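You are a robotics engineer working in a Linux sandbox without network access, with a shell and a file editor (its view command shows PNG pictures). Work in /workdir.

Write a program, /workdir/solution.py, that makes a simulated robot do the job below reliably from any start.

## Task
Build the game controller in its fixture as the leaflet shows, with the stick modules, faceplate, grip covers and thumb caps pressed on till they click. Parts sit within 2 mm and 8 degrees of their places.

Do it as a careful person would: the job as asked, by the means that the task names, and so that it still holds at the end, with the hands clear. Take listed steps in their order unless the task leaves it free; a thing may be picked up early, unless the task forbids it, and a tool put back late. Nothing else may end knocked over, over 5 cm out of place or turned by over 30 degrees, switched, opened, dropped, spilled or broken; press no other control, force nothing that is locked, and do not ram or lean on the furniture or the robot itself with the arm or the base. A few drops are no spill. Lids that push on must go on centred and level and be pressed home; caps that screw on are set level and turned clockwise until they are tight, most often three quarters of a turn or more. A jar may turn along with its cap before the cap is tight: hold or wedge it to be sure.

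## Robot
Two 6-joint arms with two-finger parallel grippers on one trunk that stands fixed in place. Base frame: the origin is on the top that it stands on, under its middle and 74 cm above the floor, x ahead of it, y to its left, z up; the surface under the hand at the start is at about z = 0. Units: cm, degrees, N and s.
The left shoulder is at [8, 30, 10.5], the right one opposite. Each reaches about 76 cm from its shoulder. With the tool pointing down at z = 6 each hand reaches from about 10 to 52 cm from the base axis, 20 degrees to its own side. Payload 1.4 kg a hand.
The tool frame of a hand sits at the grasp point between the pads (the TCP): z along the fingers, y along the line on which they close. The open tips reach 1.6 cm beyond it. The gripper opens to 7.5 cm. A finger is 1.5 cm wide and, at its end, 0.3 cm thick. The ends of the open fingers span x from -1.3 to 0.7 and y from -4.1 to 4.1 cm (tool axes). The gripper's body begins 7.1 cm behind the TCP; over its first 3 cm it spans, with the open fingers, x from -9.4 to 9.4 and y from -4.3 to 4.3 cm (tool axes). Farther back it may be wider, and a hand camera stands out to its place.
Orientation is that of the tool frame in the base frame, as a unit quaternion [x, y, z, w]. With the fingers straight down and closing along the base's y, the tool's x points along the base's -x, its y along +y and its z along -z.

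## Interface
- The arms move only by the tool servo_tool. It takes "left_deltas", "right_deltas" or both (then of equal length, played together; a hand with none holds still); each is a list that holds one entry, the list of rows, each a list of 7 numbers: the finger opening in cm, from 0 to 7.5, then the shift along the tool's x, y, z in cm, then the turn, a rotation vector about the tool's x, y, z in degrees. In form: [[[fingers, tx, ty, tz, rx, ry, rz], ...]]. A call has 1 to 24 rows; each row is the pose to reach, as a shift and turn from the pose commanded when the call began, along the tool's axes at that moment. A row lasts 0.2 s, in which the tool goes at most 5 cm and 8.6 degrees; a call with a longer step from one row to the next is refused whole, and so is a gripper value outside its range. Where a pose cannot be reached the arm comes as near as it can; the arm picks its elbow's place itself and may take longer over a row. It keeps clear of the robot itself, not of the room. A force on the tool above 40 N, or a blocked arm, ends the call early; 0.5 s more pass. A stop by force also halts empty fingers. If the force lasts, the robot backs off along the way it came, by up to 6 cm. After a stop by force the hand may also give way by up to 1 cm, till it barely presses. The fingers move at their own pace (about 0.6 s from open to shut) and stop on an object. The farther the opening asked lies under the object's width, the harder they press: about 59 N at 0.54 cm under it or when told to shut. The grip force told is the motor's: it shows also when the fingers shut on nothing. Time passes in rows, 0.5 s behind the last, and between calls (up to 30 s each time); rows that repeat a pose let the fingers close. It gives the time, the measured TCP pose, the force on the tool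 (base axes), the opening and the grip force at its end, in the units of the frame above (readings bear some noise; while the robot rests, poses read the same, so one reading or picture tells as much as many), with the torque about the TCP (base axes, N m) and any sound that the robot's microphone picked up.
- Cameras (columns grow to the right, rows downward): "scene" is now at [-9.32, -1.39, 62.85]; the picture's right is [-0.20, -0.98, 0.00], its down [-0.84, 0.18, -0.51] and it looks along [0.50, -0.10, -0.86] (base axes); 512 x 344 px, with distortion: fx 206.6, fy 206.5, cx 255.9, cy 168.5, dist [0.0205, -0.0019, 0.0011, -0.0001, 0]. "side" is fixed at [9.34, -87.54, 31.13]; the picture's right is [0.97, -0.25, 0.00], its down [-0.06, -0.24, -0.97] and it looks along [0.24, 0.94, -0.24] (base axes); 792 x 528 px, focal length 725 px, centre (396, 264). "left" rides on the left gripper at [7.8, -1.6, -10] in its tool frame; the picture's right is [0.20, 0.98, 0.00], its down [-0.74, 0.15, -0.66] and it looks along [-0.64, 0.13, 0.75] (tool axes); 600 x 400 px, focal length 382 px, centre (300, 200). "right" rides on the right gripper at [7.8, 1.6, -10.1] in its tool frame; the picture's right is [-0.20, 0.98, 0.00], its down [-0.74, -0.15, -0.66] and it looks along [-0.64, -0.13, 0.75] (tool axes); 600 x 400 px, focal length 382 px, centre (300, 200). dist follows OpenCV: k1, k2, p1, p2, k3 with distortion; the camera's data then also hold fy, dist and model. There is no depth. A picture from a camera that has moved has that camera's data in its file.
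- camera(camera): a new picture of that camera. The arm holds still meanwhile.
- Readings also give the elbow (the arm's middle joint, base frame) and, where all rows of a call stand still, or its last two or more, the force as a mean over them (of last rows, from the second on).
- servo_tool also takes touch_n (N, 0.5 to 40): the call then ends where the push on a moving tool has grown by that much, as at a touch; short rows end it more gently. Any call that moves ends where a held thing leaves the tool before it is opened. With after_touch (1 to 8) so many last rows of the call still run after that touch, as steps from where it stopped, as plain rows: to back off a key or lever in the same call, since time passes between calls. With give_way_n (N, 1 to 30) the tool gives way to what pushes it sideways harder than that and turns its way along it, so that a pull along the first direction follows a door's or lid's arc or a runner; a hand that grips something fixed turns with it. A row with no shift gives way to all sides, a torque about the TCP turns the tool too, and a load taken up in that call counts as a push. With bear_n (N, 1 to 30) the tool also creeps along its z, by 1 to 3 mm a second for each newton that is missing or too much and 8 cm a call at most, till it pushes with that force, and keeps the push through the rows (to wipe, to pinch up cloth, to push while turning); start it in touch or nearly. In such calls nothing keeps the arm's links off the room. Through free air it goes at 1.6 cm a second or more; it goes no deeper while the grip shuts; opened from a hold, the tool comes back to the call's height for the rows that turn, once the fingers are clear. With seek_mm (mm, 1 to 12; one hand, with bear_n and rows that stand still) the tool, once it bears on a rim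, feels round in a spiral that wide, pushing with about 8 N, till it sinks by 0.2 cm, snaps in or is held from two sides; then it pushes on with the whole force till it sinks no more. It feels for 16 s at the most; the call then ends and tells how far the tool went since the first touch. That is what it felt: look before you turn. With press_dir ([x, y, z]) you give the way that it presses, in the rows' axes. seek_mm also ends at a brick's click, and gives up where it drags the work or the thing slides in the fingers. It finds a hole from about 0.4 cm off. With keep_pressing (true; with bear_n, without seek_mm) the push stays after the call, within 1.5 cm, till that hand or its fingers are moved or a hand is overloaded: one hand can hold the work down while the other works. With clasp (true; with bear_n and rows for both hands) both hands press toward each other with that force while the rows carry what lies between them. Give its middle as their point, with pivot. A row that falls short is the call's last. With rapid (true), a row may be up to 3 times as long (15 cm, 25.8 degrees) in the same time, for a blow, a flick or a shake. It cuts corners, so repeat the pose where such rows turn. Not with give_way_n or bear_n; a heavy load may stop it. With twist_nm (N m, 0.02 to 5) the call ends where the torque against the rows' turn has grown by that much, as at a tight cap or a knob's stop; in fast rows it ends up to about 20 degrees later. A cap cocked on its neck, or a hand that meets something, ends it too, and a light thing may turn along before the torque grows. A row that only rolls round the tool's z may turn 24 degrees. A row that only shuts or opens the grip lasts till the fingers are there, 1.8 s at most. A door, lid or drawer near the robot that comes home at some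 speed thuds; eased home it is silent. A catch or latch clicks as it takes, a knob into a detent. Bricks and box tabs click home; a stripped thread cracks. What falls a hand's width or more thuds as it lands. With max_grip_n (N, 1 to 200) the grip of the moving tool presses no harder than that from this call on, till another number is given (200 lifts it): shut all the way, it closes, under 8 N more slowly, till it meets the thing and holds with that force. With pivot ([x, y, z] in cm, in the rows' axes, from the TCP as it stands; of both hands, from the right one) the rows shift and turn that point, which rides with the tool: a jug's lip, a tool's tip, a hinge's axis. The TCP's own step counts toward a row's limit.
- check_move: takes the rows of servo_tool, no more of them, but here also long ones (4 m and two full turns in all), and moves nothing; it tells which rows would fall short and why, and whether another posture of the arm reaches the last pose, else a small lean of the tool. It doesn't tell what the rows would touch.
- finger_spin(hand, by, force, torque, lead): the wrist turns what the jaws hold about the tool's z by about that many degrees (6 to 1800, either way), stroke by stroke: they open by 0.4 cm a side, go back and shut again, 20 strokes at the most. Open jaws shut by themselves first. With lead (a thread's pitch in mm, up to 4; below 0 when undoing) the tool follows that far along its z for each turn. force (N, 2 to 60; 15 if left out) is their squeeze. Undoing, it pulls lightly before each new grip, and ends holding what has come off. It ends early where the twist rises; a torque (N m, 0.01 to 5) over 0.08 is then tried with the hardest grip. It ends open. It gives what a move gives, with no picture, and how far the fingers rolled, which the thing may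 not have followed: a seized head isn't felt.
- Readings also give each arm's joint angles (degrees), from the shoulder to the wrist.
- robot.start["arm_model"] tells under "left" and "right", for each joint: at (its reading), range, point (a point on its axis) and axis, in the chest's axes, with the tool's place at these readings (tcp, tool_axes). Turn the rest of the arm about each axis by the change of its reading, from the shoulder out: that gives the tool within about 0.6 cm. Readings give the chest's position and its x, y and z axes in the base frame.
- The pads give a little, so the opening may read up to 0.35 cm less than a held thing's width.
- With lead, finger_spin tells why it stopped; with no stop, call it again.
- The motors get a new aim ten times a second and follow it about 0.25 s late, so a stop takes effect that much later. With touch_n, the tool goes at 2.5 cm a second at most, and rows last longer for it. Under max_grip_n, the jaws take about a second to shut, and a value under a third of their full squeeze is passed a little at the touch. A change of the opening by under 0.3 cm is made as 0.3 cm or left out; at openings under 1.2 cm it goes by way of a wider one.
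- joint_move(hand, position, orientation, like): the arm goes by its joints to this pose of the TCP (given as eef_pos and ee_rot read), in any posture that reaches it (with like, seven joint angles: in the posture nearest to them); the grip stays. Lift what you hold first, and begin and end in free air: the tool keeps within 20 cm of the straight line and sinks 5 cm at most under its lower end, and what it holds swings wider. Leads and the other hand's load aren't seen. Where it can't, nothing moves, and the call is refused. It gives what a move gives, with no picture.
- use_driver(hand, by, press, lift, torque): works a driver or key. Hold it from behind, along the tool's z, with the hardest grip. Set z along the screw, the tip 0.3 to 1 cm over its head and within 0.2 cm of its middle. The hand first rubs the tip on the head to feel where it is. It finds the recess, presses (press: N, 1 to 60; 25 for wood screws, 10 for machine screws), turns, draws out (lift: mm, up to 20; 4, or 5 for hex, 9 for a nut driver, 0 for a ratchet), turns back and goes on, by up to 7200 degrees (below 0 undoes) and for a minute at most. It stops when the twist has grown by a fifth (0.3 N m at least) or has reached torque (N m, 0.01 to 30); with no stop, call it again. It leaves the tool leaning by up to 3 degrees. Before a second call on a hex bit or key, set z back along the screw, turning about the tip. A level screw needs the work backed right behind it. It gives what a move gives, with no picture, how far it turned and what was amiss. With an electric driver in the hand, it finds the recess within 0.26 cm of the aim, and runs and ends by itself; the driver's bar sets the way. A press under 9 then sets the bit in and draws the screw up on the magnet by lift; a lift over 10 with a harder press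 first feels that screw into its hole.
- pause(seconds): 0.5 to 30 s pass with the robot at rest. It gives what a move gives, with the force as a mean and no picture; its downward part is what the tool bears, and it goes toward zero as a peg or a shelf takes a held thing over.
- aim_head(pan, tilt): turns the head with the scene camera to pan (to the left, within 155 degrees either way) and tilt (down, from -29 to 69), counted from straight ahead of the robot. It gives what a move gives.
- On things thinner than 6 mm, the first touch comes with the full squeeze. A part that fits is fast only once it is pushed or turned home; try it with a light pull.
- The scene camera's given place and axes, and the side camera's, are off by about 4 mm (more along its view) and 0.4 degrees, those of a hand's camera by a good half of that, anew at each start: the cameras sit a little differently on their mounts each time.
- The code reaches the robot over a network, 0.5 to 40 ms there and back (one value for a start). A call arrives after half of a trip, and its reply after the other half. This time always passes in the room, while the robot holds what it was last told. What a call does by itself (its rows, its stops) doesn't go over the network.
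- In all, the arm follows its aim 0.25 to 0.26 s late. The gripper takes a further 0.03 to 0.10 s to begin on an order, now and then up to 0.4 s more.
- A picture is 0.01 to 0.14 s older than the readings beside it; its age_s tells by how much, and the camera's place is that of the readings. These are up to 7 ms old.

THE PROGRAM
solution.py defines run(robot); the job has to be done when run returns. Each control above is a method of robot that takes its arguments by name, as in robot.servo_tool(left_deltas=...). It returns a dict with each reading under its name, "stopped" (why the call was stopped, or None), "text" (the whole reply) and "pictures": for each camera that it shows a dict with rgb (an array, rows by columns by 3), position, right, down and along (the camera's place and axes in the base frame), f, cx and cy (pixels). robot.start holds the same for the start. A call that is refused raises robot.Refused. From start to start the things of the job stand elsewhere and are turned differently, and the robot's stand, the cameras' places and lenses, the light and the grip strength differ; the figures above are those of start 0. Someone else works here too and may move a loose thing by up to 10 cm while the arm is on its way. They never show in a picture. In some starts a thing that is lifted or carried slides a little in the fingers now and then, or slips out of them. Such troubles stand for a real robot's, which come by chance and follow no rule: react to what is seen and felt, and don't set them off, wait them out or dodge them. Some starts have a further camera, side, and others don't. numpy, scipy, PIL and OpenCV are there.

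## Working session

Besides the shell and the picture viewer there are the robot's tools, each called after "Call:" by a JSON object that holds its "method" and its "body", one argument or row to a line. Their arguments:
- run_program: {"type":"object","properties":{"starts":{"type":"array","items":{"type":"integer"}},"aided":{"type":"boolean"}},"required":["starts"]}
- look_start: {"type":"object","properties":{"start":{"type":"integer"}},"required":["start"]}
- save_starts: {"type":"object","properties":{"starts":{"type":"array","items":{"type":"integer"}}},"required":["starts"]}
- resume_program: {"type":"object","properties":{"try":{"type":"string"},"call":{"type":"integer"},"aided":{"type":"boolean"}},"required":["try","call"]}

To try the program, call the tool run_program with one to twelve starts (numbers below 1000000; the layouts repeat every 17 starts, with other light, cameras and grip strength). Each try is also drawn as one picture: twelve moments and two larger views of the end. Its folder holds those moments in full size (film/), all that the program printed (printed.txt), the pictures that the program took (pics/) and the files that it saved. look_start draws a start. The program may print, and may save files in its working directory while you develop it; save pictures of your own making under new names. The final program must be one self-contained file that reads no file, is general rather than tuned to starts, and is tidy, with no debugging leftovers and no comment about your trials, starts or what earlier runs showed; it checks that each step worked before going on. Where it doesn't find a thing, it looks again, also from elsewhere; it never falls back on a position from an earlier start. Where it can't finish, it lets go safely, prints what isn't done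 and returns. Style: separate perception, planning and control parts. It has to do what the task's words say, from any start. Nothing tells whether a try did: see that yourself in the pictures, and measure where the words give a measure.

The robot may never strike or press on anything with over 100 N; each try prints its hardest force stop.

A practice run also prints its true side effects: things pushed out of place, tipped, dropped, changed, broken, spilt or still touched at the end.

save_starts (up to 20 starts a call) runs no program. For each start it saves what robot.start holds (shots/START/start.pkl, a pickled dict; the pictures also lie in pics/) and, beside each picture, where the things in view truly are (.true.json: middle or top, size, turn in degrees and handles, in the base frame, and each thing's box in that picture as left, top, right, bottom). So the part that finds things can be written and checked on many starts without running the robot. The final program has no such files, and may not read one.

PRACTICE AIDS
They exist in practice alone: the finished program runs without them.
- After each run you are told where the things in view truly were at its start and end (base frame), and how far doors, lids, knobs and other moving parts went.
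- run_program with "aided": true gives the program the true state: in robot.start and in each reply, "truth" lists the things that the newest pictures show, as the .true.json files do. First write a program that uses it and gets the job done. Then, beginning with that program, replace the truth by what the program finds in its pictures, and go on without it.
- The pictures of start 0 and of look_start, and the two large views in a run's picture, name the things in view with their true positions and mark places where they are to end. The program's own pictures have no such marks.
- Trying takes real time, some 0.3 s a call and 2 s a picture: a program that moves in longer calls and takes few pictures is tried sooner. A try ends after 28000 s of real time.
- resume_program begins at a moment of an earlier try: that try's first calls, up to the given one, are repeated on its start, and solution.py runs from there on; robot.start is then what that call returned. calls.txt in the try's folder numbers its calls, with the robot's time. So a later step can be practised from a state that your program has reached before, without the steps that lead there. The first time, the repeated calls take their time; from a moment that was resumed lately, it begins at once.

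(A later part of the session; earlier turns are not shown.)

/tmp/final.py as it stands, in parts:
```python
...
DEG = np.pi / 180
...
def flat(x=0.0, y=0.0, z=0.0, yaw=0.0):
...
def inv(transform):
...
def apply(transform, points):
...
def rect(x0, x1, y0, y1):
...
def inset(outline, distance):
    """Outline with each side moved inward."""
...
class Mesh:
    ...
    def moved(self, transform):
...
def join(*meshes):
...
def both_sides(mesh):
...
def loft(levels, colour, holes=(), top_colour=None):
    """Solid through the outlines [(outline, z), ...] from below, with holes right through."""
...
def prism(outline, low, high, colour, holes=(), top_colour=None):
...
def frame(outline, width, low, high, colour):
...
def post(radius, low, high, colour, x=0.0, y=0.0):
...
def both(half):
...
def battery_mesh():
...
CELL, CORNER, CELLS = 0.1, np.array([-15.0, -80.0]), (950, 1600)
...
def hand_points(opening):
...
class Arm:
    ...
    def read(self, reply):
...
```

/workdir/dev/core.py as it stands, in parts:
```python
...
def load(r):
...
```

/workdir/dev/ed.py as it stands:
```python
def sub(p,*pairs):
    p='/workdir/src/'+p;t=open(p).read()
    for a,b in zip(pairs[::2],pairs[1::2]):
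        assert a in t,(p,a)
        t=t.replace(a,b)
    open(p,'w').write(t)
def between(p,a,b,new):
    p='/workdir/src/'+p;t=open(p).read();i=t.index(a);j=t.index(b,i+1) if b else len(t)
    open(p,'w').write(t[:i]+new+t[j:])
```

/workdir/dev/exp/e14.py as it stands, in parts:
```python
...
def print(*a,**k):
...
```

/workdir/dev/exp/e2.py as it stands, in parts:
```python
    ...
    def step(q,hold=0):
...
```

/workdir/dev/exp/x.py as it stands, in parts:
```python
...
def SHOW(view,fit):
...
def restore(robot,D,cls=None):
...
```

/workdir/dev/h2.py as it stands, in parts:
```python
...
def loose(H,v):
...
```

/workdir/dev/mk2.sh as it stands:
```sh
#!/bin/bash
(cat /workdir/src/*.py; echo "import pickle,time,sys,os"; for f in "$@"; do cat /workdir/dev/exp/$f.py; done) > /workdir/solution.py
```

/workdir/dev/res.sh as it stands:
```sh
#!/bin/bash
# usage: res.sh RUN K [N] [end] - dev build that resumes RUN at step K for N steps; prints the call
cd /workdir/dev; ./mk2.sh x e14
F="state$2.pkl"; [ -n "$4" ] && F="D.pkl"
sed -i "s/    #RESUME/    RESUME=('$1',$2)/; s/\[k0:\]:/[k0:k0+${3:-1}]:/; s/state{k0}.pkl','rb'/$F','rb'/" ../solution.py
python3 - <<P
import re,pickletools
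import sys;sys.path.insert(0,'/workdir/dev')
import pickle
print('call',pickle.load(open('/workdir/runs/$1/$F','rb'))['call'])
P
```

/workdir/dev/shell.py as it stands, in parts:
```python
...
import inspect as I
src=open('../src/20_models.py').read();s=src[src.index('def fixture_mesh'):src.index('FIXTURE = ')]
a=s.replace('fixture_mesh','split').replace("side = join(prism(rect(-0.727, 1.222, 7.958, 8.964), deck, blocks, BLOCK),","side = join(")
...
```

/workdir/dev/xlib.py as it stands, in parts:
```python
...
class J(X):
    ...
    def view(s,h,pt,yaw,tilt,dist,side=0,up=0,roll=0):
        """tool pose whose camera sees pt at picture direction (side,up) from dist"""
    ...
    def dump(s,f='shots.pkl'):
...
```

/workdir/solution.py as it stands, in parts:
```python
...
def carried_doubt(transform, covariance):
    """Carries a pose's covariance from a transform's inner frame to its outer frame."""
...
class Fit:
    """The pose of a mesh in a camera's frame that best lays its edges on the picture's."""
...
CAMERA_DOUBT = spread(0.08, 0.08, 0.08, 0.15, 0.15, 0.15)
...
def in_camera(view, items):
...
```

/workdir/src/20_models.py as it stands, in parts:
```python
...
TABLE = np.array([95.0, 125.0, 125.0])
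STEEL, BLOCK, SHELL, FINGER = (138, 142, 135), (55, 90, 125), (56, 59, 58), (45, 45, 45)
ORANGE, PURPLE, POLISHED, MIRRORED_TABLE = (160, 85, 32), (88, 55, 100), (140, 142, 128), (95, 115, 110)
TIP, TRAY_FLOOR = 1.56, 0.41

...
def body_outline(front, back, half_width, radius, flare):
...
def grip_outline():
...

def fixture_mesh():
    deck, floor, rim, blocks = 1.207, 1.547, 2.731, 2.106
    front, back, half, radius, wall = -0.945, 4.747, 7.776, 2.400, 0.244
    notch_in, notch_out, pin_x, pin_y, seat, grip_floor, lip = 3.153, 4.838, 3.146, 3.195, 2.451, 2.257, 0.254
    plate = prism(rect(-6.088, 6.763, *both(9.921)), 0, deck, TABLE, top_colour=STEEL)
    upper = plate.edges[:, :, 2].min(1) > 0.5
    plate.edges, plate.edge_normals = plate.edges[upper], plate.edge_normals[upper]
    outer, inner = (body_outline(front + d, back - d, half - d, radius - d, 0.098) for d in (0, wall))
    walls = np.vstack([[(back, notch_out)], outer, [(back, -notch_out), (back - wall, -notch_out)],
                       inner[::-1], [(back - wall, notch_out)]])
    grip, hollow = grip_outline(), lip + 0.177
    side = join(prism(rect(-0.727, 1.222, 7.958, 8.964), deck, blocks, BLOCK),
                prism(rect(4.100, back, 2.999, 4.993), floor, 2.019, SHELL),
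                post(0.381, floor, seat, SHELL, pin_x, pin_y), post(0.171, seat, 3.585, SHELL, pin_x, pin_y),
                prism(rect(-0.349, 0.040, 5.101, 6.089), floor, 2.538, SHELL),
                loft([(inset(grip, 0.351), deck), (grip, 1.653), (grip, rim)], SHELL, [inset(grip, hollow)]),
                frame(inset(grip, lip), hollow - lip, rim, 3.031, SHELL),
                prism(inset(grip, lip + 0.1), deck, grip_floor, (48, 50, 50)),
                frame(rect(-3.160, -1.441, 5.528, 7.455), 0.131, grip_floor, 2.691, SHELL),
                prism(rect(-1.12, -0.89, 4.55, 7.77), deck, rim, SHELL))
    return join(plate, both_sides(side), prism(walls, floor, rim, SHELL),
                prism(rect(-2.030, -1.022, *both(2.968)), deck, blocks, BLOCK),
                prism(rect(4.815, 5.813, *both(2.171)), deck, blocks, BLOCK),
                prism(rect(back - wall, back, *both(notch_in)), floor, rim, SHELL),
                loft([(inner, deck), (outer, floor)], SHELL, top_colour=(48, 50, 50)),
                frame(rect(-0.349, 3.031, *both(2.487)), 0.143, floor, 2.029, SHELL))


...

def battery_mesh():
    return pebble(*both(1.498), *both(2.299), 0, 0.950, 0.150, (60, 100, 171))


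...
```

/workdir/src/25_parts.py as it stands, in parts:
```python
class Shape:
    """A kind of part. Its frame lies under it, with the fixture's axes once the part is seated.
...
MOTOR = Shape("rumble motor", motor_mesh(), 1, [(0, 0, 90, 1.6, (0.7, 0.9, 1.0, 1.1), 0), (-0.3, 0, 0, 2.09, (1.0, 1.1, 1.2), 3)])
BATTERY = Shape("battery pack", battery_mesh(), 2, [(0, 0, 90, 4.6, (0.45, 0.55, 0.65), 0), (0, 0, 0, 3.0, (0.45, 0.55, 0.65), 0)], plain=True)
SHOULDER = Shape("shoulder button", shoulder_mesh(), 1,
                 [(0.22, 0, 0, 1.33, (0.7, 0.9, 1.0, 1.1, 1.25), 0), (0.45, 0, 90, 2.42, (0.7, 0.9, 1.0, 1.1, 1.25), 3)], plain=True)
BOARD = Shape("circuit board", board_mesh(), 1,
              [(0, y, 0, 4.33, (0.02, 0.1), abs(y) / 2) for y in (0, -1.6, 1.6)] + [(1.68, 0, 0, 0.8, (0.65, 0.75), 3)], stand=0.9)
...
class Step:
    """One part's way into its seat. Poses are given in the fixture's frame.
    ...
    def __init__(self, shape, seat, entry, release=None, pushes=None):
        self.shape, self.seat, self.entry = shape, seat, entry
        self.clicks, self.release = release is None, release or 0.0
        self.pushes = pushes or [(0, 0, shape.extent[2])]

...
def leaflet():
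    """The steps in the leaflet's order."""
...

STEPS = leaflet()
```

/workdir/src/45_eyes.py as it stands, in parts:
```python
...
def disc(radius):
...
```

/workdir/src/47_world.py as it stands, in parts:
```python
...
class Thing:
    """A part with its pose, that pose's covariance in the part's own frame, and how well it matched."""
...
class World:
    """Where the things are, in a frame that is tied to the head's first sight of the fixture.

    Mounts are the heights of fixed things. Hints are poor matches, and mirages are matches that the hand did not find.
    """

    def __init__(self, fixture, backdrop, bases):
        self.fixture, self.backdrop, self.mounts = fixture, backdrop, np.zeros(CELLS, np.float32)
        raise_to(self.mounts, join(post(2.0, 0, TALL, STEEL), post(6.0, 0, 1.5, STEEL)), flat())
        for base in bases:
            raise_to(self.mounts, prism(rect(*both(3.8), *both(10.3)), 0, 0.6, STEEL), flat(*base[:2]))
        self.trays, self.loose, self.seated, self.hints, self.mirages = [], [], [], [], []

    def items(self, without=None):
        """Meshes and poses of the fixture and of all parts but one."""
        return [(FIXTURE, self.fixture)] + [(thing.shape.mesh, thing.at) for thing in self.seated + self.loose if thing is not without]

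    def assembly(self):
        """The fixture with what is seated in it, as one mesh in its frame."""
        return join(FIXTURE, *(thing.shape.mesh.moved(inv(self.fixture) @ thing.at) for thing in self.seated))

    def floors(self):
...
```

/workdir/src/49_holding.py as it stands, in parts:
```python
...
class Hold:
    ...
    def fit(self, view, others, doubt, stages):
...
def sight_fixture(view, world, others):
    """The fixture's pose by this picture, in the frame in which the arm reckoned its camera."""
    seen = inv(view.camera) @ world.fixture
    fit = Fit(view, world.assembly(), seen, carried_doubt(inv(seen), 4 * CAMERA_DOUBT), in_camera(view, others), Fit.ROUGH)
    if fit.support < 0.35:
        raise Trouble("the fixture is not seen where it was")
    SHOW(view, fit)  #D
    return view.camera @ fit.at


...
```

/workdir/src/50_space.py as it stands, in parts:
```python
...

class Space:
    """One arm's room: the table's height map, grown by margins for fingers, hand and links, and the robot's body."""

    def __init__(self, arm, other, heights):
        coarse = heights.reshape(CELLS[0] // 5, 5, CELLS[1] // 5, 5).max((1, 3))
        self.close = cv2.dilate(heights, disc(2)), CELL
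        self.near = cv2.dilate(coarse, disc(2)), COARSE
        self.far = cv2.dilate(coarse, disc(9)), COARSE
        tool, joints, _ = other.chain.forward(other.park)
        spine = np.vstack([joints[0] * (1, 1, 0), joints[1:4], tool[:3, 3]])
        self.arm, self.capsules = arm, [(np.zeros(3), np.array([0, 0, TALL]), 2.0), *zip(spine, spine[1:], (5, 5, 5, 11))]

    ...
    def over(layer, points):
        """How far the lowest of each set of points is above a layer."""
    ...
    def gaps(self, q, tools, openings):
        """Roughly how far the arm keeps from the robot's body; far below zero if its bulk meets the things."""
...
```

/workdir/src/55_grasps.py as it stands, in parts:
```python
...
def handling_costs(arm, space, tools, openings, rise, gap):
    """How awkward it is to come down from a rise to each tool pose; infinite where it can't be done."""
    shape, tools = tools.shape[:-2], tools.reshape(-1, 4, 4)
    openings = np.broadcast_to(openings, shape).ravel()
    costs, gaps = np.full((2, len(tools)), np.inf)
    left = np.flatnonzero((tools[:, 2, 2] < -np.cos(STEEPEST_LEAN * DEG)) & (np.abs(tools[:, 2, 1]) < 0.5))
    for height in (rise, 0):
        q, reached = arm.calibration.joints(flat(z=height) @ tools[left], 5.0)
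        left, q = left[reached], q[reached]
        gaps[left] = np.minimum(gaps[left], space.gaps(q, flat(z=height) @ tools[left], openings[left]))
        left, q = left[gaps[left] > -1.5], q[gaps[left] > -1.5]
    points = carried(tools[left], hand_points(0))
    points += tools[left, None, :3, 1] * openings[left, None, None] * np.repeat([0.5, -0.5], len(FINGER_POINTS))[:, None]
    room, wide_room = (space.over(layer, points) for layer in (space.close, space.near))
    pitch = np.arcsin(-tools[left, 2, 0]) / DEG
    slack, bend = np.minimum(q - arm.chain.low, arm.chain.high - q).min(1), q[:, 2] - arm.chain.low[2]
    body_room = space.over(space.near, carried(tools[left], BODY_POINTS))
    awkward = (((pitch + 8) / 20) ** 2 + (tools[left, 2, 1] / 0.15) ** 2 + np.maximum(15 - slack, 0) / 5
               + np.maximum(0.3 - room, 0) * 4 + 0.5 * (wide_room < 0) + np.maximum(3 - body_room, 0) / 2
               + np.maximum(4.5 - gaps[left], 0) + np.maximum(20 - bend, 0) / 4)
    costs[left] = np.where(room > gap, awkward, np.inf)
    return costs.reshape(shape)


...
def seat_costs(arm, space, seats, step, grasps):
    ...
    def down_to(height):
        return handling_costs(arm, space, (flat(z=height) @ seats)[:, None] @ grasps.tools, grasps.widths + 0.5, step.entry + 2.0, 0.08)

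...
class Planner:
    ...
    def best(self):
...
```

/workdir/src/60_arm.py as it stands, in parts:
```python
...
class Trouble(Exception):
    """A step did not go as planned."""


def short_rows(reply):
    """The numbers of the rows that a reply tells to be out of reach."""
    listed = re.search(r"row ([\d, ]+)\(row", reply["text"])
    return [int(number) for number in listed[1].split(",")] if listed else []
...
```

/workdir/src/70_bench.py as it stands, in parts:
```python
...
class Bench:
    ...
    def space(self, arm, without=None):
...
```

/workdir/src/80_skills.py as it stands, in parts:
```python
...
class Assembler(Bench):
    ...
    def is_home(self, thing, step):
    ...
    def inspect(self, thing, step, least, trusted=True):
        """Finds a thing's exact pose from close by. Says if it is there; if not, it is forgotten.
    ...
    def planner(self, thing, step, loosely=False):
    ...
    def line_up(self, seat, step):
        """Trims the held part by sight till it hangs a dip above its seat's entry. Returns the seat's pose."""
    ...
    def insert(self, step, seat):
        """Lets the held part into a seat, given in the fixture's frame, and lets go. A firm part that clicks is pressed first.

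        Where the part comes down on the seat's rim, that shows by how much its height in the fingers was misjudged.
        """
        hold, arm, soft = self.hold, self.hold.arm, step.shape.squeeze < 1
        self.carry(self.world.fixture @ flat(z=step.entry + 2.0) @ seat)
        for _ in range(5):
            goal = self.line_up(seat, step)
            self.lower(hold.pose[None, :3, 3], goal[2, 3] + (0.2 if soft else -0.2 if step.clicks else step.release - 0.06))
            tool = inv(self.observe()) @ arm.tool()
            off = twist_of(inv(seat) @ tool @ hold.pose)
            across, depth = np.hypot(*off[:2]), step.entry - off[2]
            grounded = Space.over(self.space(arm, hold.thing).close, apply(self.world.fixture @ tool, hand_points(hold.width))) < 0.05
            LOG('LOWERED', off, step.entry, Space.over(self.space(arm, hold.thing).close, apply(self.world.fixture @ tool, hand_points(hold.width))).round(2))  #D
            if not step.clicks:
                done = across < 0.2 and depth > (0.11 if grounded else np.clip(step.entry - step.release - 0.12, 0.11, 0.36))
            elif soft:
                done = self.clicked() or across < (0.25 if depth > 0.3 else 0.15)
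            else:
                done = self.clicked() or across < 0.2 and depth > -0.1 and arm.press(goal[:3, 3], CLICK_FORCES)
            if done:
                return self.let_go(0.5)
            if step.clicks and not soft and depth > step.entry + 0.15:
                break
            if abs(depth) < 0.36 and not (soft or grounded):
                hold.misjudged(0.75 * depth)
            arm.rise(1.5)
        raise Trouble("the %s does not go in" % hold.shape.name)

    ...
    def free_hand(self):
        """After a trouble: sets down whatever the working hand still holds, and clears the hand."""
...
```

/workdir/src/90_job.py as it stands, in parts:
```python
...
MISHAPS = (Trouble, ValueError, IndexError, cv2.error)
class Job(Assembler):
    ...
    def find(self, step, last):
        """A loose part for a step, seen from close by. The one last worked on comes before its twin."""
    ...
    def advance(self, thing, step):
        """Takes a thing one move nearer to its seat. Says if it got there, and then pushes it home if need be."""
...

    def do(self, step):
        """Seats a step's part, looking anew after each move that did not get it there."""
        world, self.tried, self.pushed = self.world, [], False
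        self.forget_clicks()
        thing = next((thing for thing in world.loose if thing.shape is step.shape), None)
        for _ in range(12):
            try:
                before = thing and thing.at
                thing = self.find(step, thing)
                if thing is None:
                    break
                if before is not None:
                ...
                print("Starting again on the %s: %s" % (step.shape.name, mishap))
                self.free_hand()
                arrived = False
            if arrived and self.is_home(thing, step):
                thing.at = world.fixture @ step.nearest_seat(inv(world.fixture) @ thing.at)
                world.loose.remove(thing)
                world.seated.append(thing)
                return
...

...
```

```bash
cd /workdir; cp -r src /tmp/src_050; cd dev; cat > /tmp/e.py <<'E'
from ed import *
sub('50_space.py','''class Space:
''','''def heel_drop(tools):
    """How much deeper than their drawn ends the fingertips may reach while the hand leans back."""
    return 0.45 * np.maximum(tools[..., 2, 0], 0)


class Space:
''','''        self.near = cv2''','''        self.snug = cv2.dilate(heights, disc(5)), CELL
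        self.near = cv2''')
sub('55_grasps.py','''    shape, tools = tools.shape[:-2], tools.reshape(-1, 4, 4)
    openings = np.broadcast_to(openings, shape).ravel()
''','''    shape, tools = tools.shape[:-2], tools.reshape(-1, 4, 4)
    openings, gap = (np.broadcast_to(values, shape).ravel() for values in (openings, gap))
''','''    room, wide_room = (space.over(layer, points) for layer in (space.close, space.near))''',
'''    room, snug_room, wide_room = (space.over(layer, points) for layer in (space.close, space.snug, space.near))''',
'''np.maximum(0.3 - room, 0) * 4 + 0.5 * (wide_room < 0) + np.maximum(3 - body_room, 0) / 2
               + np.maximum(4.5 - gaps[left], 0) + np.maximum(20 - bend, 0) / 4)''',
'''np.maximum(0.3 - room, 0) * 4 + np.clip(-5 * snug_room, 0, 1) + 0.5 * (wide_room < 0)
               + np.maximum(3 - body_room, 0) / 2 + np.maximum(4.5 - gaps[left], 0) + np.maximum(20 - bend, 0) / 4)''',
'room > gap, awkward','room > gap[left], awkward',
'''        return handling_costs(arm, space, (flat(z=height) @ seats)[:, None] @ grasps.tools, grasps.widths + 0.5, step.entry + 2.0, 0.08)''',
'''        tools = (flat(z=height) @ seats)[:, None] @ grasps.tools
        return handling_costs(arm, space, tools, grasps.widths + 0.5, step.entry + 2.0, 0.08 + heel_drop(tools))''')
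sub('25_parts.py','''BATTERY = Shape("battery pack", battery_mesh(), 2, [(0, 0, 90, 4.6, (0.45, 0.55, 0.65), 0), (0, 0, 0, 3.0, (0.45, 0.55, 0.65), 0)], plain=True)''',
'''BATTERY = Shape("battery pack", battery_mesh(), 2,
                [(x, 0, 90, 4.6, (0.45, 0.55, 0.65), abs(x)) for x in (0, -0.4, 0.4)] + [(0, 0, 0, 3.0, (0.45, 0.55, 0.65), 0)], plain=True)''')
E
PYTHONPATH=. python3 /tmp/e.py
cat > _b.py <<'E'
import sys,glob,pickle,os,time,re
SRC=sys.argv[1]
for _f in sorted(glob.glob(SRC+'/*.py')): exec(compile(open(_f).read(),_f,'exec'))
LOG=SHOW=lambda *a:None
exec(open('exp/x.py').read().split("def restore")[1].split("def save")[0].join(["NCALL=[0]\ndef restore",""]))
out={}
for r in sys.argv[3:]:
    for k in range(19):
        f=f'../runs/{r}/state{k}.pkl'
        if not os.path.exists(f): continue
        class R: pass
        b=restore(R,pickle.load(open(f,'rb')),Job);st=STEPS[k]
        th=next((t for t in b.world.loose if t.shape is st.shape),None)
        if th is None: continue
        m=b.planner(th,st).best()
        if m is None: out[r,k]=None;continue
        t=inv(b.world.fixture)@m.goal@m.grasp.tools
        out[r,k]=(m.arm.side[0],round(float(m.cost),1),bool(m.detour),round(float(m.grasp.widths),2),round(np.arcsin(-t[2,0])/DEG),round(np.arctan2(t[1,0],t[0,0])/DEG),(t[:3,3]-st.seat[:3,3]).round(2).tolist())
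pickle.dump(out,open(sys.argv[2],'wb'))
E
export OMP_NUM_THREADS=1 OPENBLAS_NUM_THREADS=1; R="048_start1026 048_start1029 048_start1030 048_start1053 049_start1032 049_start1033 050_start1039 050_start1045 050_start1048 050_start1054 050_start1070 050_start1044"
time (python3 _b.py /tmp/src_050 /tmp/p0.pkl $R & python3 _b.py ../src /tmp/p1.pkl $R; wait)
cat > /tmp/cmp.py <<'E'
import pickle
a,b=(pickle.load(open(f'/tmp/p{k}.pkl','rb')) for k in (0,1))
n=0
for key in sorted(a,key=lambda k:k[::-1]):
    if a[key] and b[key] and (a[key][2] and b[key][2] or a[key][2:]==b[key][2:]): n+=1;continue
    print(key[0][-4:],key[1],*a[key],' -> ',*b[key])
print(n,'same')
E
python3 /tmp/cmp.py
```

```text
1029 0 l 4.5 False 1.6 -10 180 [0.25, 0.0, 2.39]  ->  l 5.2 False 1.6 0 180 [0.02, 0.0, 2.41]
1048 0 l 5.9 False 1.6 -10 180 [0.25, 0.0, 2.39]  ->  l 6.6 False 1.6 0 180 [0.02, 0.0, 2.41]
1054 1 l 4.9 False 1.6 -10 0 [-0.25, 0.0, 2.39]  ->  l 6.9 False 1.6 10 180 [-0.21, 0.0, 2.39]
1026 2 l 3.3 False 4.6 0 180 [-0.28, 0.0, 1.96]  ->  l 3.6 False 4.6 0 180 [-0.68, 0.0, 1.96]
1029 2 l 5.1 False 4.6 10 180 [0.09, 0.0, 2.0]  ->  l 5.5 False 4.6 10 180 [-0.31, 0.0, 2.0]
1030 2 l 5.1 False 4.6 10 180 [0.09, 0.0, 2.0]  ->  l 5.5 False 4.6 10 180 [-0.31, 0.0, 2.0]
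1053 2 l 7.4 False 4.6 10 180 [0.09, 0.0, 2.0]  ->  l 7.0 False 4.6 10 180 [-0.31, 0.0, 2.0]
1033 2 l 4.1 False 4.6 0 180 [-0.28, 0.0, 1.96]  ->  l 4.6 False 4.6 0 180 [-0.38, 0.0, 1.96]
1039 2 r 3.2 False 4.6 0 180 [-0.28, 0.0, 1.96]  ->  r 3.6 False 4.6 0 180 [-0.68, 0.0, 1.96]
1044 2 l 6.7 False 4.6 -20 0 [-0.18, 0.0, 1.98]  ->  l 8.1 True 3.0 -10 150 [-17.63, 18.38, 0.39]
1048 2 l 3.2 False 4.6 0 180 [-0.28, 0.0, 1.96]  ->  l 3.6 False 4.6 0 180 [-0.68, 0.0, 1.96]
1054 2 r 3.7 False 4.6 0 180 [-0.28, 0.0, 1.96]  ->  r 3.6 False 4.6 0 180 [-0.68, 0.0, 1.96]
1070 2 l 8.1 False 4.6 20 180 [-0.15, 0.0, 1.99]  ->  l 7.0 False 4.6 10 180 [-0.31, 0.0, 2.0]
1053 3 r 6.9 False 1.33 20 -90 [0.22, -0.15, 2.24]  ->  r 8.4 False 1.33 20 -90 [0.22, -0.15, 2.59]
1026 4 l 3.7 False 1.33 10 90 [0.22, 0.21, 2.19]  ->  l 4.7 False 1.33 10 90 [0.22, -0.09, 2.25]
1030 4 l 6.7 False 1.33 20 90 [0.22, 0.43, 2.14]  ->  l 7.6 False 1.33 20 90 [0.22, 0.15, 2.34]
1070 4 r 3.5 False 1.33 -20 90 [0.22, -0.47, 1.92]  ->  r 4.7 False 1.33 -20 90 [0.22, -0.75, 2.02]
real	1m25.095s
user	2m35.749s
sys	0m3.450s
Traceback (most recent call last):
  File "/tmp/cmp.py", line 6, in <module>
    print(key[0][-4:],key[1],*a[key],' -> ',*b[key])
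    ~~~~~^^^^^^^^^^^^^^^^^^^^^^^^^^^^^^^^^^^^^^^^^^^
TypeError: Value after * must be an iterable, not NoneType
```

```bash
sed -i 's/print(key\[0\]\[-4:\],key\[1\],\*a\[key\],. -> .,\*b\[key\])/print(key[0][-4:],key[1],*(a[key] or [None]),"->",*(b[key] or [None]))/; s/^    if a\[key\] and/    if a[key]==b[key] or a[key] and/' /tmp/cmp.py; python3 /tmp/cmp.py | tail -n +18
```

```text
1029 9 r 1.6 False 3.75 -10 -90 [-0.05, 0.1, 1.99] -> r 1.9 False 3.75 0 -90 [-0.05, -0.13, 2.41]
1033 11 r 7.9 False 1.07 -35 105 [0.14, -0.5, 2.58] -> r 8.6 False 1.07 -30 105 [0.24, -0.9, 2.32]
1045 14 r 9.3 False 1.07 -30 -30 [-0.58, 0.34, 2.47] -> l 9.5 False 1.07 -30 15 [-0.65, -0.17, 2.47]
192 same
```

```bash
cd /workdir/dev; python3 - <<'E'
import pickle,glob,numpy as np
o=[x for f in glob.glob('/tmp/shell_*.pkl') for x in pickle.load(open(f,'rb'))]
s=sorted((round(x[7],2),round(x[8],2),x[0][-4:],x[1],x[2]) for x in o);print(len(s),s[:14])
E
cat > /tmp/e.py <<'E'
from ed import *
between('20_models.py','def fixture_mesh():','def battery_mesh():','''def cradle_mesh():
    plate = prism(rect(-6.088, 6.763, *both(9.921)), 0, DECK, TABLE, top_colour=STEEL)
    upper = plate.edges[:, :, 2].min(1) > 0.5
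    plate.edges, plate.edge_normals = plate.edges[upper], plate.edge_normals[upper]
    blocks = (rect(-0.727, 1.222, 7.958, 8.964), rect(-0.727, 1.222, -8.964, -7.958),
              rect(-2.030, -1.022, *both(2.968)), rect(4.815, 5.813, *both(2.171)))
    return join(plate, *(prism(block, DECK, 2.106, BLOCK) for block in blocks))


def shell_mesh():
    floor, rim = 1.547, 2.731
    front, back, half, radius, wall = -0.945, 4.747, 7.776, 2.400, 0.244
    notch_in, notch_out, pin_x, pin_y, seat, grip_floor, lip = 3.153, 4.838, 3.146, 3.195, 2.451, 2.257, 0.254
    outer, inner = (body_outline(front + d, back - d, half - d, radius - d, 0.098) for d in (0, wall))
    walls = np.vstack([[(back, notch_out)], outer, [(back, -notch_out), (back - wall, -notch_out)],
                       inner[::-1], [(back - wall, notch_out)]])
    grip, hollow = grip_outline(), lip + 0.177
    side = join(prism(rect(4.100, back, 2.999, 4.993), floor, 2.019, SHELL),
                post(0.381, floor, seat, SHELL, pin_x, pin_y), post(0.171, seat, 3.585, SHELL, pin_x, pin_y),
                prism(rect(-0.349, 0.040, 5.101, 6.089), floor, 2.538, SHELL),
                loft([(inset(grip, 0.351), DECK), (grip, 1.653), (grip, rim)], SHELL, [inset(grip, hollow)]),
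                frame(inset(grip, lip), hollow - lip, rim, 3.031, SHELL),
                prism(inset(grip, lip + 0.1), DECK, grip_floor, (48, 50, 50)),
                frame(rect(-3.160, -1.441, 5.528, 7.455), 0.131, grip_floor, 2.691, SHELL),
                prism(rect(-1.12, -0.89, 4.55, 7.77), DECK, rim, SHELL))
    return join(both_sides(side), prism(walls, floor, rim, SHELL),
                prism(rect(back - wall, back, *both(notch_in)), floor, rim, SHELL),
                loft([(inner, DECK), (outer, floor)], SHELL, top_colour=(48, 50, 50)),
                frame(rect(-0.349, 3.031, *both(2.487)), 0.143, floor, 2.029, SHELL))


CRADLE, BOTTOM_SHELL = cradle_mesh(), shell_mesh()
FIXTURE = join(CRADLE, BOTTOM_SHELL)


''')
sub('20_models.py','TIP, TRAY_FLOOR = 1.56, 0.41','TIP, TRAY_FLOOR, DECK = 1.56, 0.41, 1.207')
sub('25_parts.py','self.pushes = pushes or [(0, 0, shape.extent[2])]','self.pushes = [(0, 0, shape.extent[2])] if pushes is None else pushes',
'''STEPS = leaflet()
''','''STEPS = leaflet()


def shell_step(contents):
    """The step that puts the bottom shell, with these meshes in it, back between the fixture's blocks."""
    mesh = join(BOTTOM_SHELL, *contents).moved(flat(z=-DECK))
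    pinches = [(1.9, y, 0, 5.69, (1.25, 1.4), abs(y) / 2) for y in (0, -1.5, 1.5)]
    return Step(Shape("bottom shell", mesh, 1, pinches), flat(z=DECK), 0.9, 0.3, pushes=[])
''')
sub('47_world.py','''        self.trays, self.loose, self.seated, self.hints, self.mirages = [], [], [], [], []
''','''        self.holder, self.trays, self.loose, self.seated, self.hints, self.mirages = FIXTURE, [], [], [], [], []
''','[(FIXTURE, self.fixture)] +','[(self.holder, self.fixture)] +',
'''    def assembly(self):
        """The fixture with what is seated in it, as one mesh in its frame."""
        return join(FIXTURE, *(thing.shape.mesh.moved(inv(self.fixture) @ thing.at) for thing in self.seated))
''','''    def contents(self):
        """The meshes of the seated parts, in the fixture's frame."""
        return [thing.shape.mesh.moved(inv(self.fixture) @ thing.at) for thing in self.seated]

    def assembly(self):
        """The fixture with what is seated in it, as one mesh in its frame."""
        return join(self.holder, *self.contents())
''','''    Mounts are the heights of fixed things. Hints are poor matches, and mirages are matches that the hand did not find.''',
'''    The holder is the fixture's mesh, with the shell unless that is being put back. Mounts are the heights
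    of fixed things. Hints are poor matches, and mirages are matches that the hand did not find.''')
sub('60_arm.py','''    """A step did not go as planned."""
''','''    """A step did not go as planned."""


class Shifted(Trouble):
    """The fixture does not look as it should; the shell may have been lifted in it."""
''')
sub('49_holding.py','''    if fit.support < 0.35:
        raise Trouble("the fixture''','''    if fit.support < 0.44:
        raise Shifted("the fixture''')
sub('80_skills.py','''        for _ in range(5):
            goal = self.line_up(seat, step)''','''        for attempt in range(5):
            goal = self.line_up(seat, step)''',
'''            grounded = Space.over(self.space(arm, hold.thing).close, apply(self.world.fixture @ tool, hand_points(hold.width))) < 0.05
            LOG('LOWERED', off, step.entry, Space.over(self.space(arm, hold.thing).close, apply(self.world.fixture @ tool, hand_points(hold.width))).round(2))  #D
''','''            room = Space.over(self.space(arm, hold.thing).close, apply(self.world.fixture @ tool, hand_points(hold.width)))
            grounded = room < 0.05 + heel_drop(tool)
            LOG('LOWERED', off, step.entry, round(room, 2), round(heel_drop(tool), 2))  #D
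''','''            if step.clicks and not soft and depth > step.entry + 0.15:
                break
''','''            if not soft and depth > step.entry + 0.15 if step.clicks else grounded and attempt:
                break
''')
sub('90_job.py','''    def do(self, step):''','''    def put_shell_back(self):
        """Looks whether the shell is in its place, and seats it again, with all that is in it, if it is not."""
        world, seated, step = self.world, self.world.seated, shell_step(self.world.contents())
        shell = Thing(step.shape, world.fixture @ step.seat)
        world.holder, world.seated = CRADLE, []
        world.loose.append(shell)
        for _ in range(4):
            try:
                if shell not in world.loose or not self.inspect(shell, step, 0.45, False) or self.is_home(shell, step):
                    break
                print("Putting the bottom shell back into the fixture.")
                self.pushed = True
                self.advance(shell, step)
            except MISHAPS:
                LOG('MISHAP', traceback.format_exc())  #D
                self.free_hand()
        world.holder, world.seated, world.loose = FIXTURE, seated, [thing for thing in world.loose if thing is not shell]
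        self.pushed = False

    def do(self, step):''','''                self.free_hand()
                arrived = False
''','''                self.free_hand()
                if isinstance(mishap, Shifted):
                    self.put_shell_back()
                arrived = False
''')
E
PYTHONPATH=. python3 /tmp/e.py; cat ed.py; grep -n "" ../runs/050_start1044/calls.txt | sed -n '612,618p' | cut -c1-120
```

```text
422 [(np.float64(0.42), np.float64(0.39), '1053', 7, 'L'), (np.float64(0.47), np.float64(0.35), '1070', 5, 'L'), (np.float64(0.5), np.float64(0.56), '1045', 1, 'L'), (np.float64(0.54), np.float64(0.58), '1039', 8, 'L'), (np.float64(0.57), np.float64(0.72), '1045', 1, 'C'), (np.float64(0.59), np.float64(0.63), '1070', 1, 'L'), (np.float64(0.6), np.float64(0.52), '1033', 5, 'C'), (np.float64(0.6), np.float64(0.52), '1045', 5, 'C'), (np.float64(0.6), np.float64(0.66), '1070', 14, 'L'), (np.float64(0.61), np.float64(0.53), '1039', 5, 'L'), (np.float64(0.61), np.float64(0.53), '1070', 10, 'L'), (np.float64(0.61), np.float64(0.55), '1045', 10, 'L'), (np.float64(0.61), np.float64(0.61), '1045', 8, 'L'), (np.float64(0.61), np.float64(0.66), '1032', 3, 'C')]
def sub(p,*pairs):
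    p='/workdir/src/'+p;t=open(p).read()
    for a,b in zip(pairs[::2],pairs[1::2]):
        assert a in t,(p,a)
        t=t.replace(a,b)
    open(p,'w').write(t)
def between(p,a,b,new):
    p='/workdir/src/'+p;t=open(p).read();i=t.index(a);j=t.index(b,i+1) if b else len(t)
    open(p,'w').write(t[:i]+new+t[j:])
612:612 739.5 s camera
613:613 740.7 s servo_tool
614:614 742.9 s servo_tool
615:615 744.0 s servo_tool
616:616 744.1 s camera
617:617 744.9 s servo_tool
618:618 747.0 s servo_tool
```

```bash
cd /workdir/dev; cat > /tmp/e.py <<'E'
from ed import *
between('49_holding.py','    seen = inv(view.camera) @ world.fixture\n','    SHOW(view, fit)','''    seen, others = inv(view.camera) @ world.fixture, in_camera(view, others)
    doubt, shell = carried_doubt(inv(seen), 4 * CAMERA_DOUBT), (join(BOTTOM_SHELL, *world.contents()), seen)
    fit = Fit(view, world.assembly(), seen, doubt, others, Fit.ROUGH)
    if fit.support < 0.35 or fit.support < 0.45 and Fit(view, CRADLE, seen, doubt, others + [shell], Fit.ROUGH).support > fit.support + 0.33:
        raise Shifted("the fixture is not seen where it was")
''')
E
PYTHONPATH=. python3 /tmp/e.py; grep -n "" ../runs/050_start1044/log.txt | tail -5 | cut -c1-150; ./res.sh 050_start1044 2 2 end; tail -3 ../runs/050_start1044/calls.txt; grep -n "RESUME" ../solution.py
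```

```text
365:    ~~~~^^^^
366:  File "solution.py", line 2826, in do
367:    raise Trouble("the %s %s" % (step.shape.name, "could not be seated" if thing else "was not found"))
368:<run_path>.Trouble: the battery pack could not be seated
369:
call 749
747 895.6 s check_move
748 898.7 s servo_tool
749 899.6 s servo_tool
2956:    robot=Counted(robot);k0=0;RESUME=None
2957:    RESUME=('050_start1044',2)
2958:    if RESUME:
2959:        r,k0=RESUME;b=restore(robot,pickle.load(open(f'/workdir/runs/{r}/D.pkl','rb')),Job)
2963:        if not RESUME: b.prepare()
```

Call:
{"method": "resume_program", "body": {
  "try": "050_start1044",
  "call": 749
}}

```text
start 1044: the program ran to its end; ended at 1119 s after 175 calls; force stops 0; side effects: none; picture: runs/051_start1044/film.png
truly, at the start (base frame, cm): battery pack middle [23.4, 20.1, 0.5], turned -112.0 degrees; main circuit board middle [41.6, 7.2, 1.8], turned -90.0 degrees; rumble motor middle [44.0, -11.4, 0.7], turned 77.0 degrees; shoulder button middle [16.8, -3.0, 0.8], turned 57.0 degrees; rumble motor middle [35.2, 24.4, 0.7], turned 95.0 degrees; shoulder button middle [25.5, 26.2, 0.8], turned 25.0 degrees; yellow face button middle [53.8, -43.4, 0.9], turned -63.0 degrees; blue face button middle [47.3, -17.7, 0.9], turned -63.0 degrees; green face button middle [29.6, -30.7, 1.3], turned 128.0 degrees; direction pad middle [36.6, -53.0, 1.0], turned -82.0 degrees; centre button middle [16.6, -29.6, 0.8], turned 73.0 degrees; white faceplate middle [40.9, -39.2, 1.5], turned -90.0 degrees; orange stick module middle [19.8, -9.5, 1.1], turned -16.0 degrees; orange thumb cap middle [42.2, -25.0, 0.9], turned -176.0 degrees; left grip cover middle [53.6, 11.6, 1.0], turned 129.0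 degrees; purple stick module middle [31.7, 8.8, 1.5], turned 126.0 degrees
truly, at the end (base frame, cm): battery pack middle [32.6, -16.0, 2.0], turned 90.0 degrees; main circuit board middle [41.6, 7.2, 1.8], turned -90.0 degrees; rumble motor middle [28.7, -9.5, 2.9], turned -90.0 degrees; shoulder button middle [16.8, -3.0, 0.8], turned 57.0 degrees; rumble motor middle [28.7, -22.6, 3.2], turned -90.0 degrees; shoulder button middle [36.2, -12.1, 2.8], turned -90.0 degrees; yellow face button middle [53.8, -43.4, 0.9], turned -63.0 degrees; red face button middle [15.6, -16.7, 0.9], turned 61.0 degrees; blue face button middle [47.3, -17.7, 0.9], turned -63.0 degrees; green face button middle [29.6, -30.7, 1.3], turned 128.0 degrees; direction pad middle [36.6, -53.0, 1.0], turned -82.0 degrees; centre button middle [16.6, -29.6, 0.8], turned 73.0 degrees; white faceplate middle [40.9, -39.2, 1.5], turned -90.0 degrees; orange stick module middle [19.8, -9.5, 1.1], turned -16.0 degrees; orange thumb cap middle [42.2, -25.0, 0.9], turned -176.0 degrees; left grip cover middle [53.6, 11.6, 1.0], turned 129.0 degrees
done
412 370 MB
```

```bash
cd /workdir; grep -v "trim\|track" runs/051_start1044/log.txt | cut -c1-150 | head -50
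```

```text
749 ===== 2 battery pack
755 inspect 0.75 [-0.12 -0.19 -0.04] 6.5
755 TROUBLE the fixture is not seen where it was
755 MISHAP 
755 PRINT Starting again on the battery pack: the fixture is not seen where it was
763 inspect 0.55 [0.54 0.   0.52] 5.6
763 CHECK 0.28 0.59 [ 0.03 -0.05 -0.03 -0.15  6.21 -0.2 ] [0.28 0.21 0.17 0.21 0.16 0.21]
763 CHECK 0.32 0.64 [ 0.06  0.12  0.64  0.41  0.66 -0.73] [0.32 0.26 0.24 0.24 0.24 0.24]
763 PRINT Putting the bottom shell back into the fixture.
764 MOVE right 0.4 [ 32.07 -15.25   2.37] pitch -10 w 5.69  7.5 gap 15.7 0  0
768 follow 0.75 [ 0.06  0.13 -0.01 -0.2  -0.19  0.02] [-0.72  2.38  4.37] 7.5
771 follow 0.72 [ 0.02  0.09 -0.04 -0.01 -0.09  0.07] [-0.19  2.14  2.05] 7.5
774 grip 5.64 5.69 26.4
775 hold 0.75 [-0.02 -0.    0.01  0.51 -0.02  0.03]
793 LOWERED [-0.04 -0.    0.38 -0.36  0.83 -0.01] 0.9 0.3 0.08
797 CHECK 0.7 0.73 [-0.   -0.   -0.01 -0.09 -0.    0.18] [0.7  0.62]
803 inspect 0.54 [-0.04  0.11  0.04] 0.3
803 CHECK 0.72 0.71 [ 0.    0.01  0.03 -0.4   0.12 -0.04] [0.72 0.64]
803 CHECK 0.69 0.79 [ 0.01  0.03 -0.04 -0.06 -0.11  0.03] [0.69 0.61]
809 inspect 0.81 [-0.82  0.06 -0.66] 2.7
809 CHECK 0.95 0.81 [-0.02  0.    0.08 -1.42  0.45  0.61] [0.95]
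809 CHECK 0.94 0.68 [-0.05  0.01 -0.03  0.31  0.02 -0.16] [0.94]
809 ===== 3 shoulder button
817 inspect 0.78 [-0.07  0.05  0.01] 0.2
818 MOVE left 8.6 [25.82 26.95  0.78] pitch 20 w 1.33  3.5 gap 5.8 0  0
819   >> left hand would fall short: row 13, 14, 15, 16, 17, 18, 19, 20, 21, 22, 23, 24 (row 13: the arm would meet the robot's body; short by 0.1 cm 
819 would miss [13, 14, 15, 16, 17, 18, 19, 20, 21, 22, 23, 24]
819 TROUBLE the left arm has no free way
819 MISHAP 
819 PRINT Starting again on the shoulder button: the left arm has no free way
828 inspect 0.76 [0.   0.06 0.02] 0.1
829 MOVE left 7.3 [25.82 27.01  0.8 ] pitch -10 w 1.33  3.5 gap 8.3 0 [20.03  0.62] 0
832 follow 0.75 [-0.03 -0.02 -0.01 -0.01  0.02  0.11] [-0.28  0.07  3.76] 3.5300000000000002
834 follow 0.77 [-0.02 -0.   -0.01 -0.09 -0.01 -0.22] [0.03 0.06 1.33] 3.5300000000000002
844 grip 1.27 1.33 25.9
845 hold 0.71 [-0.08  0.   -0.13 -0.1  -0.24  0.21]
867 inspect 0.65 [ 0.15 -0.14 -0.03] 0.0
868 MOVE right 2.3 [20.42  0.7   0.79] pitch -10 w 1.33  3.5 gap 7.4 0  0
871 follow 0.62 [-0.25  0.11  0.03  0.04 -0.04 -0.49] [-0.58  0.08  3.83] 3.5300000000000002
875 follow 0.61 [ 0.11 -0.04  0.01 -0.04  0.09  0.12] [-0.02 -0.06  1.36] 2.5300000000000002
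878 grip 1.27 1.33 27.3
879 hold 0.6 [-0.04 -0.02  0.   -0.02  0.03  0.11]
902 LOWERED [-0.01  0.01  0.54 -0.52  0.88  0.53] 0.71 0.91 0.08
918 LOWERED [-0.02 -0.01  0.1  -0.96  0.94 -0.63] 0.71 0.34 0.09
922 CHECK 0.7 0.97 [-0.03  0.01 -0.04 -0.26  5.03 -0.23] [0.7  0.63]
```

```bash
cd /workdir/dev; cat > /tmp/e.py <<'E'
from ed import *
between('90_job.py','    def put_shell_back(self):','    def do(self, step):','''    def put_shell_back(self):
        """Looks whether the shell is in its place, and seats it again, with all that is in it, if it is not. Says if it was out."""
        world, seated, step = self.world, self.world.seated, shell_step(self.world.contents())
        shell, was_out = Thing(step.shape, world.fixture @ step.seat), False
        world.holder, world.seated = CRADLE, []
        world.loose.append(shell)
        for _ in range(4):
            try:
                if shell not in world.loose or not self.inspect(shell, step, 0.45, False) or self.is_home(shell, step):
                    break
                print("Putting the bottom shell back into the fixture.")
                self.pushed = was_out = True
                self.advance(shell, step)
            except MISHAPS:
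                LOG('MISHAP', traceback.format_exc())  #D
                self.free_hand()
        world.holder, world.seated, world.loose = FIXTURE, seated, [thing for thing in world.loose if thing is not shell]
        return was_out

    def go_over_again(self):
        """Does the steps anew whose parts may have been shaken out of their seats, while the board does not yet cover them."""
        world = self.world
        if all(thing.shape is not BOARD for thing in world.seated):
            for step in STEPS[:len(world.seated)]:
                world.loose.insert(0, world.seated.pop(0))
                self.do(step)
        self.pushed = False

''')
sub('90_job.py','''                if isinstance(mishap, Shifted):
                    self.put_shell_back()
''','''                if isinstance(mishap, Shifted) and self.put_shell_back():
                    self.go_over_again()
''')
E
PYTHONPATH=. python3 /tmp/e.py; ./res.sh 050_start1044 2 1 end
```

```text
call 749
```

Call:
{"method": "resume_program", "body": {
  "try": "050_start1044",
  "call": 749
}}

```text
start 1044: the program ran to its end; ended at 1262 s after 357 calls; force stops 0; side effects: none; picture: runs/052_start1044/film.png
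truly, at the start (base frame, cm): battery pack middle [23.4, 20.1, 0.5], turned -112.0 degrees; main circuit board middle [41.6, 7.2, 1.8], turned -90.0 degrees; rumble motor middle [44.0, -11.4, 0.7], turned 77.0 degrees; shoulder button middle [16.8, -3.0, 0.8], turned 57.0 degrees; rumble motor middle [35.2, 24.4, 0.7], turned 95.0 degrees; shoulder button middle [25.5, 26.2, 0.8], turned 25.0 degrees; yellow face button middle [53.8, -43.4, 0.9], turned -63.0 degrees; blue face button middle [47.3, -17.7, 0.9], turned -63.0 degrees; green face button middle [29.6, -30.7, 1.3], turned 128.0 degrees; direction pad middle [36.6, -53.0, 1.0], turned -82.0 degrees; centre button middle [16.6, -29.6, 0.8], turned 73.0 degrees; white faceplate middle [40.9, -39.2, 1.5], turned -90.0 degrees; orange stick module middle [19.8, -9.5, 1.1], turned -16.0 degrees; orange thumb cap middle [42.2, -25.0, 0.9], turned -176.0 degrees; left grip cover middle [53.6, 11.6, 1.0], turned 129.0 degrees; purple stick module middle [31.7, 8.8, 1.5], turned 126.0 degrees
truly, at the end (base frame, cm): battery pack middle [32.7, -16.0, 2.0], turned 91.0 degrees; main circuit board middle [41.6, 7.2, 1.8], turned -90.0 degrees; rumble motor middle [28.6, -9.5, 2.9], turned -90.0 degrees; shoulder button middle [16.8, -3.0, 0.8], turned 57.0 degrees; rumble motor middle [28.7, -22.5, 2.9], turned -91.0 degrees; shoulder button middle [25.5, 26.2, 0.8], turned 25.0 degrees; yellow face button middle [53.8, -43.4, 0.9], turned -63.0 degrees; red face button middle [15.6, -16.7, 0.9], turned 61.0 degrees; blue face button middle [47.3, -17.7, 0.9], turned -63.0 degrees; green face button middle [29.6, -30.7, 1.3], turned 128.0 degrees; direction pad middle [36.6, -53.0, 1.0], turned -82.0 degrees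; centre button middle [16.6, -29.6, 0.8], turned 73.0 degrees; white faceplate middle [41.0, -39.2, 1.5], turned -90.0 degrees; orange stick module middle [19.8, -9.5, 1.1], turned -16.0 degrees; orange thumb cap middle [42.2, -25.0, 0.9], turned -176.0 degrees; left grip cover middle [53.6, 11.6, 1.0], turned 129.0 degrees
done
244 261 MB
```

```bash
cd /workdir; grep -v "trim\|track" runs/052_start1044/log.txt | cut -c1-150 | head -60
```

```text
749 ===== 2 battery pack
755 inspect 0.75 [-0.12 -0.19 -0.03] 6.3
755 TROUBLE the fixture is not seen where it was
755 MISHAP 
755 PRINT Starting again on the battery pack: the fixture is not seen where it was
763 inspect 0.55 [0.56 0.02 0.52] 5.6
763 CHECK 0.28 0.62 [ 0.04 -0.04  0.   -1.13  6.8  -0.01] [0.28 0.21 0.15 0.19 0.16 0.18]
763 CHECK 0.28 0.63 [ 0.03 -0.07  0.18 -1.74 -1.25 -0.31] [0.28 0.26 0.23 0.24 0.24 0.23]
763 PRINT Putting the bottom shell back into the fixture.
764 MOVE right 0.4 [ 32.1  -15.23   2.37] pitch -10 w 5.69  7.5 gap 15.7 0  0
768 follow 0.74 [ 0.1   0.11 -0.02 -0.24 -0.25  0.03] [-0.67  2.38  4.39] 7.5
770 follow 0.73 [-0.01  0.06 -0.02 -0.07 -0.08  0.05] [-0.28  2.11  1.99] 7.5
773 grip 5.64 5.69 25.9
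774 hold 0.73 [ 0.01 -0.    0.04  0.5   0.58 -0.06]
803 LOWERED [-0.03 -0.    0.33 -0.19  0.6   0.05] 0.9 0.3 0.08
807 CHECK 0.71 0.73 [-0.02 -0.   -0.01 -0.06 -0.04  0.1 ] [0.71 0.62]
813 inspect 0.56 [ 0.03 -0.05  0.04] 0.3
813 CHECK 0.74 0.74 [-0.01  0.   -0.01 -0.03  0.06 -0.  ] [0.74 0.66]
813 CHECK 0.7 0.63 [-0.   -0.01 -0.03  0.04 -0.   -0.04] [0.7  0.32]
819 inspect 0.65 [-0.13  0.22  0.18] 1.1
819 CHECK 0.73 0.82 [-0.02  0.02  0.04 -0.09 -0.72  0.28] [0.73]
819 CHECK 0.78 0.75 [-0.03 -0.01  0.05  0.63  0.19 -0.38] [0.78]
825 inspect 0.72 [-0.09  0.06  0.45] 24.1
825 CHECK 0.34 0.75 [-0.    0.    0.1   0.68  0.39  1.63] [0.34]
825 CHECK 0.5 0.83 [ 0.03 -0.03  0.06  0.62  3.55  2.44] [0.5]
826 MOVE right 3.4 [ 29.31 -21.68   3.43] pitch -14 w 1.6  3.8 gap 9.1 0  0
829 follow 0.76 [ 0.02 -0.12 -0.02 -0.08 -0.02  0.44] [-0.38  0.01  3.78] 3.8
831 follow 0.7 [ 0.02  0.05 -0.05 -0.61 -0.21  0.42] [0.02 0.11 1.73] 3.8
836 grip 1.52 1.6 26.1
837 hold 0.67 [-0.25 -0.    0.03  0.02 -0.72  0.2 ]
848 LOWERED [-0.09  0.02  0.24 -0.3   1.17 -0.25] 0.43 0.23 0.0
910 LOWERED [-0.08 -0.01  0.24  0.11  0.99  0.01] 0.43 0.09 0.0
975 LOWERED [-0.16 -0.    0.34  0.24  1.64  0.8 ] 0.43 0.05 0.0
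1040 LOWERED [-0.21 -0.    0.41  0.26  1.29  0.97] 0.43 0.05 0.0
1040 TROUBLE the rumble motor does not go in
1040 MISHAP 
1040 PRINT Starting again on the rumble motor: the rumble motor does not go in
1060 inspect 0.63 [ 0.14  0.19 -0.54] 0.0
1061 MOVE right 4.9 [ 34.94 -32.16   1.15] pitch 0 w 2.09  4.3 gap 12.4 0  0
1064 follow 0.55 [ 0.06 -0.2   0.02 -0.07  0.05 -0.61] [-0.22  0.29  3.24] 4.29
1070 follow 0.52 [ 0.01 -0.04  0.   -0.03  0.04  0.15] [-0.06  0.47  1.84] 4.29
1074 grip 2.01 2.09 26.6
1075 hold 0.5 [-0.02 -0.02  0.06  0.22  0.27  0.05]
1081 SLID 0.6 0.67 0.41 [-0.   -0.02  0.03 -0.41  0.01  0.01]
1081 SLID 0.6 0.67 0.41 [-0.   -0.02  0.03 -0.42  0.01  0.01]
1094 LOWERED [-0.05  0.    0.1  -0.25  2.23 -1.15] 0.43 0.27 0.0
1098 CHECK 0.69 0.7 [-0.03  0.01  0.05 -0.38  0.19  0.39] [0.69]
1104 inspect 0.8 [-0.74 -0.26 -0.72] 5.2
1104 CHECK 0.95 0.76 [-0.01  0.01 -0.05  0.25  0.97  0.49] [0.95]
1104 CHECK 0.92 0.86 [ 0.    0.02  0.04 -0.03  0.1   0.36] [0.92]
```

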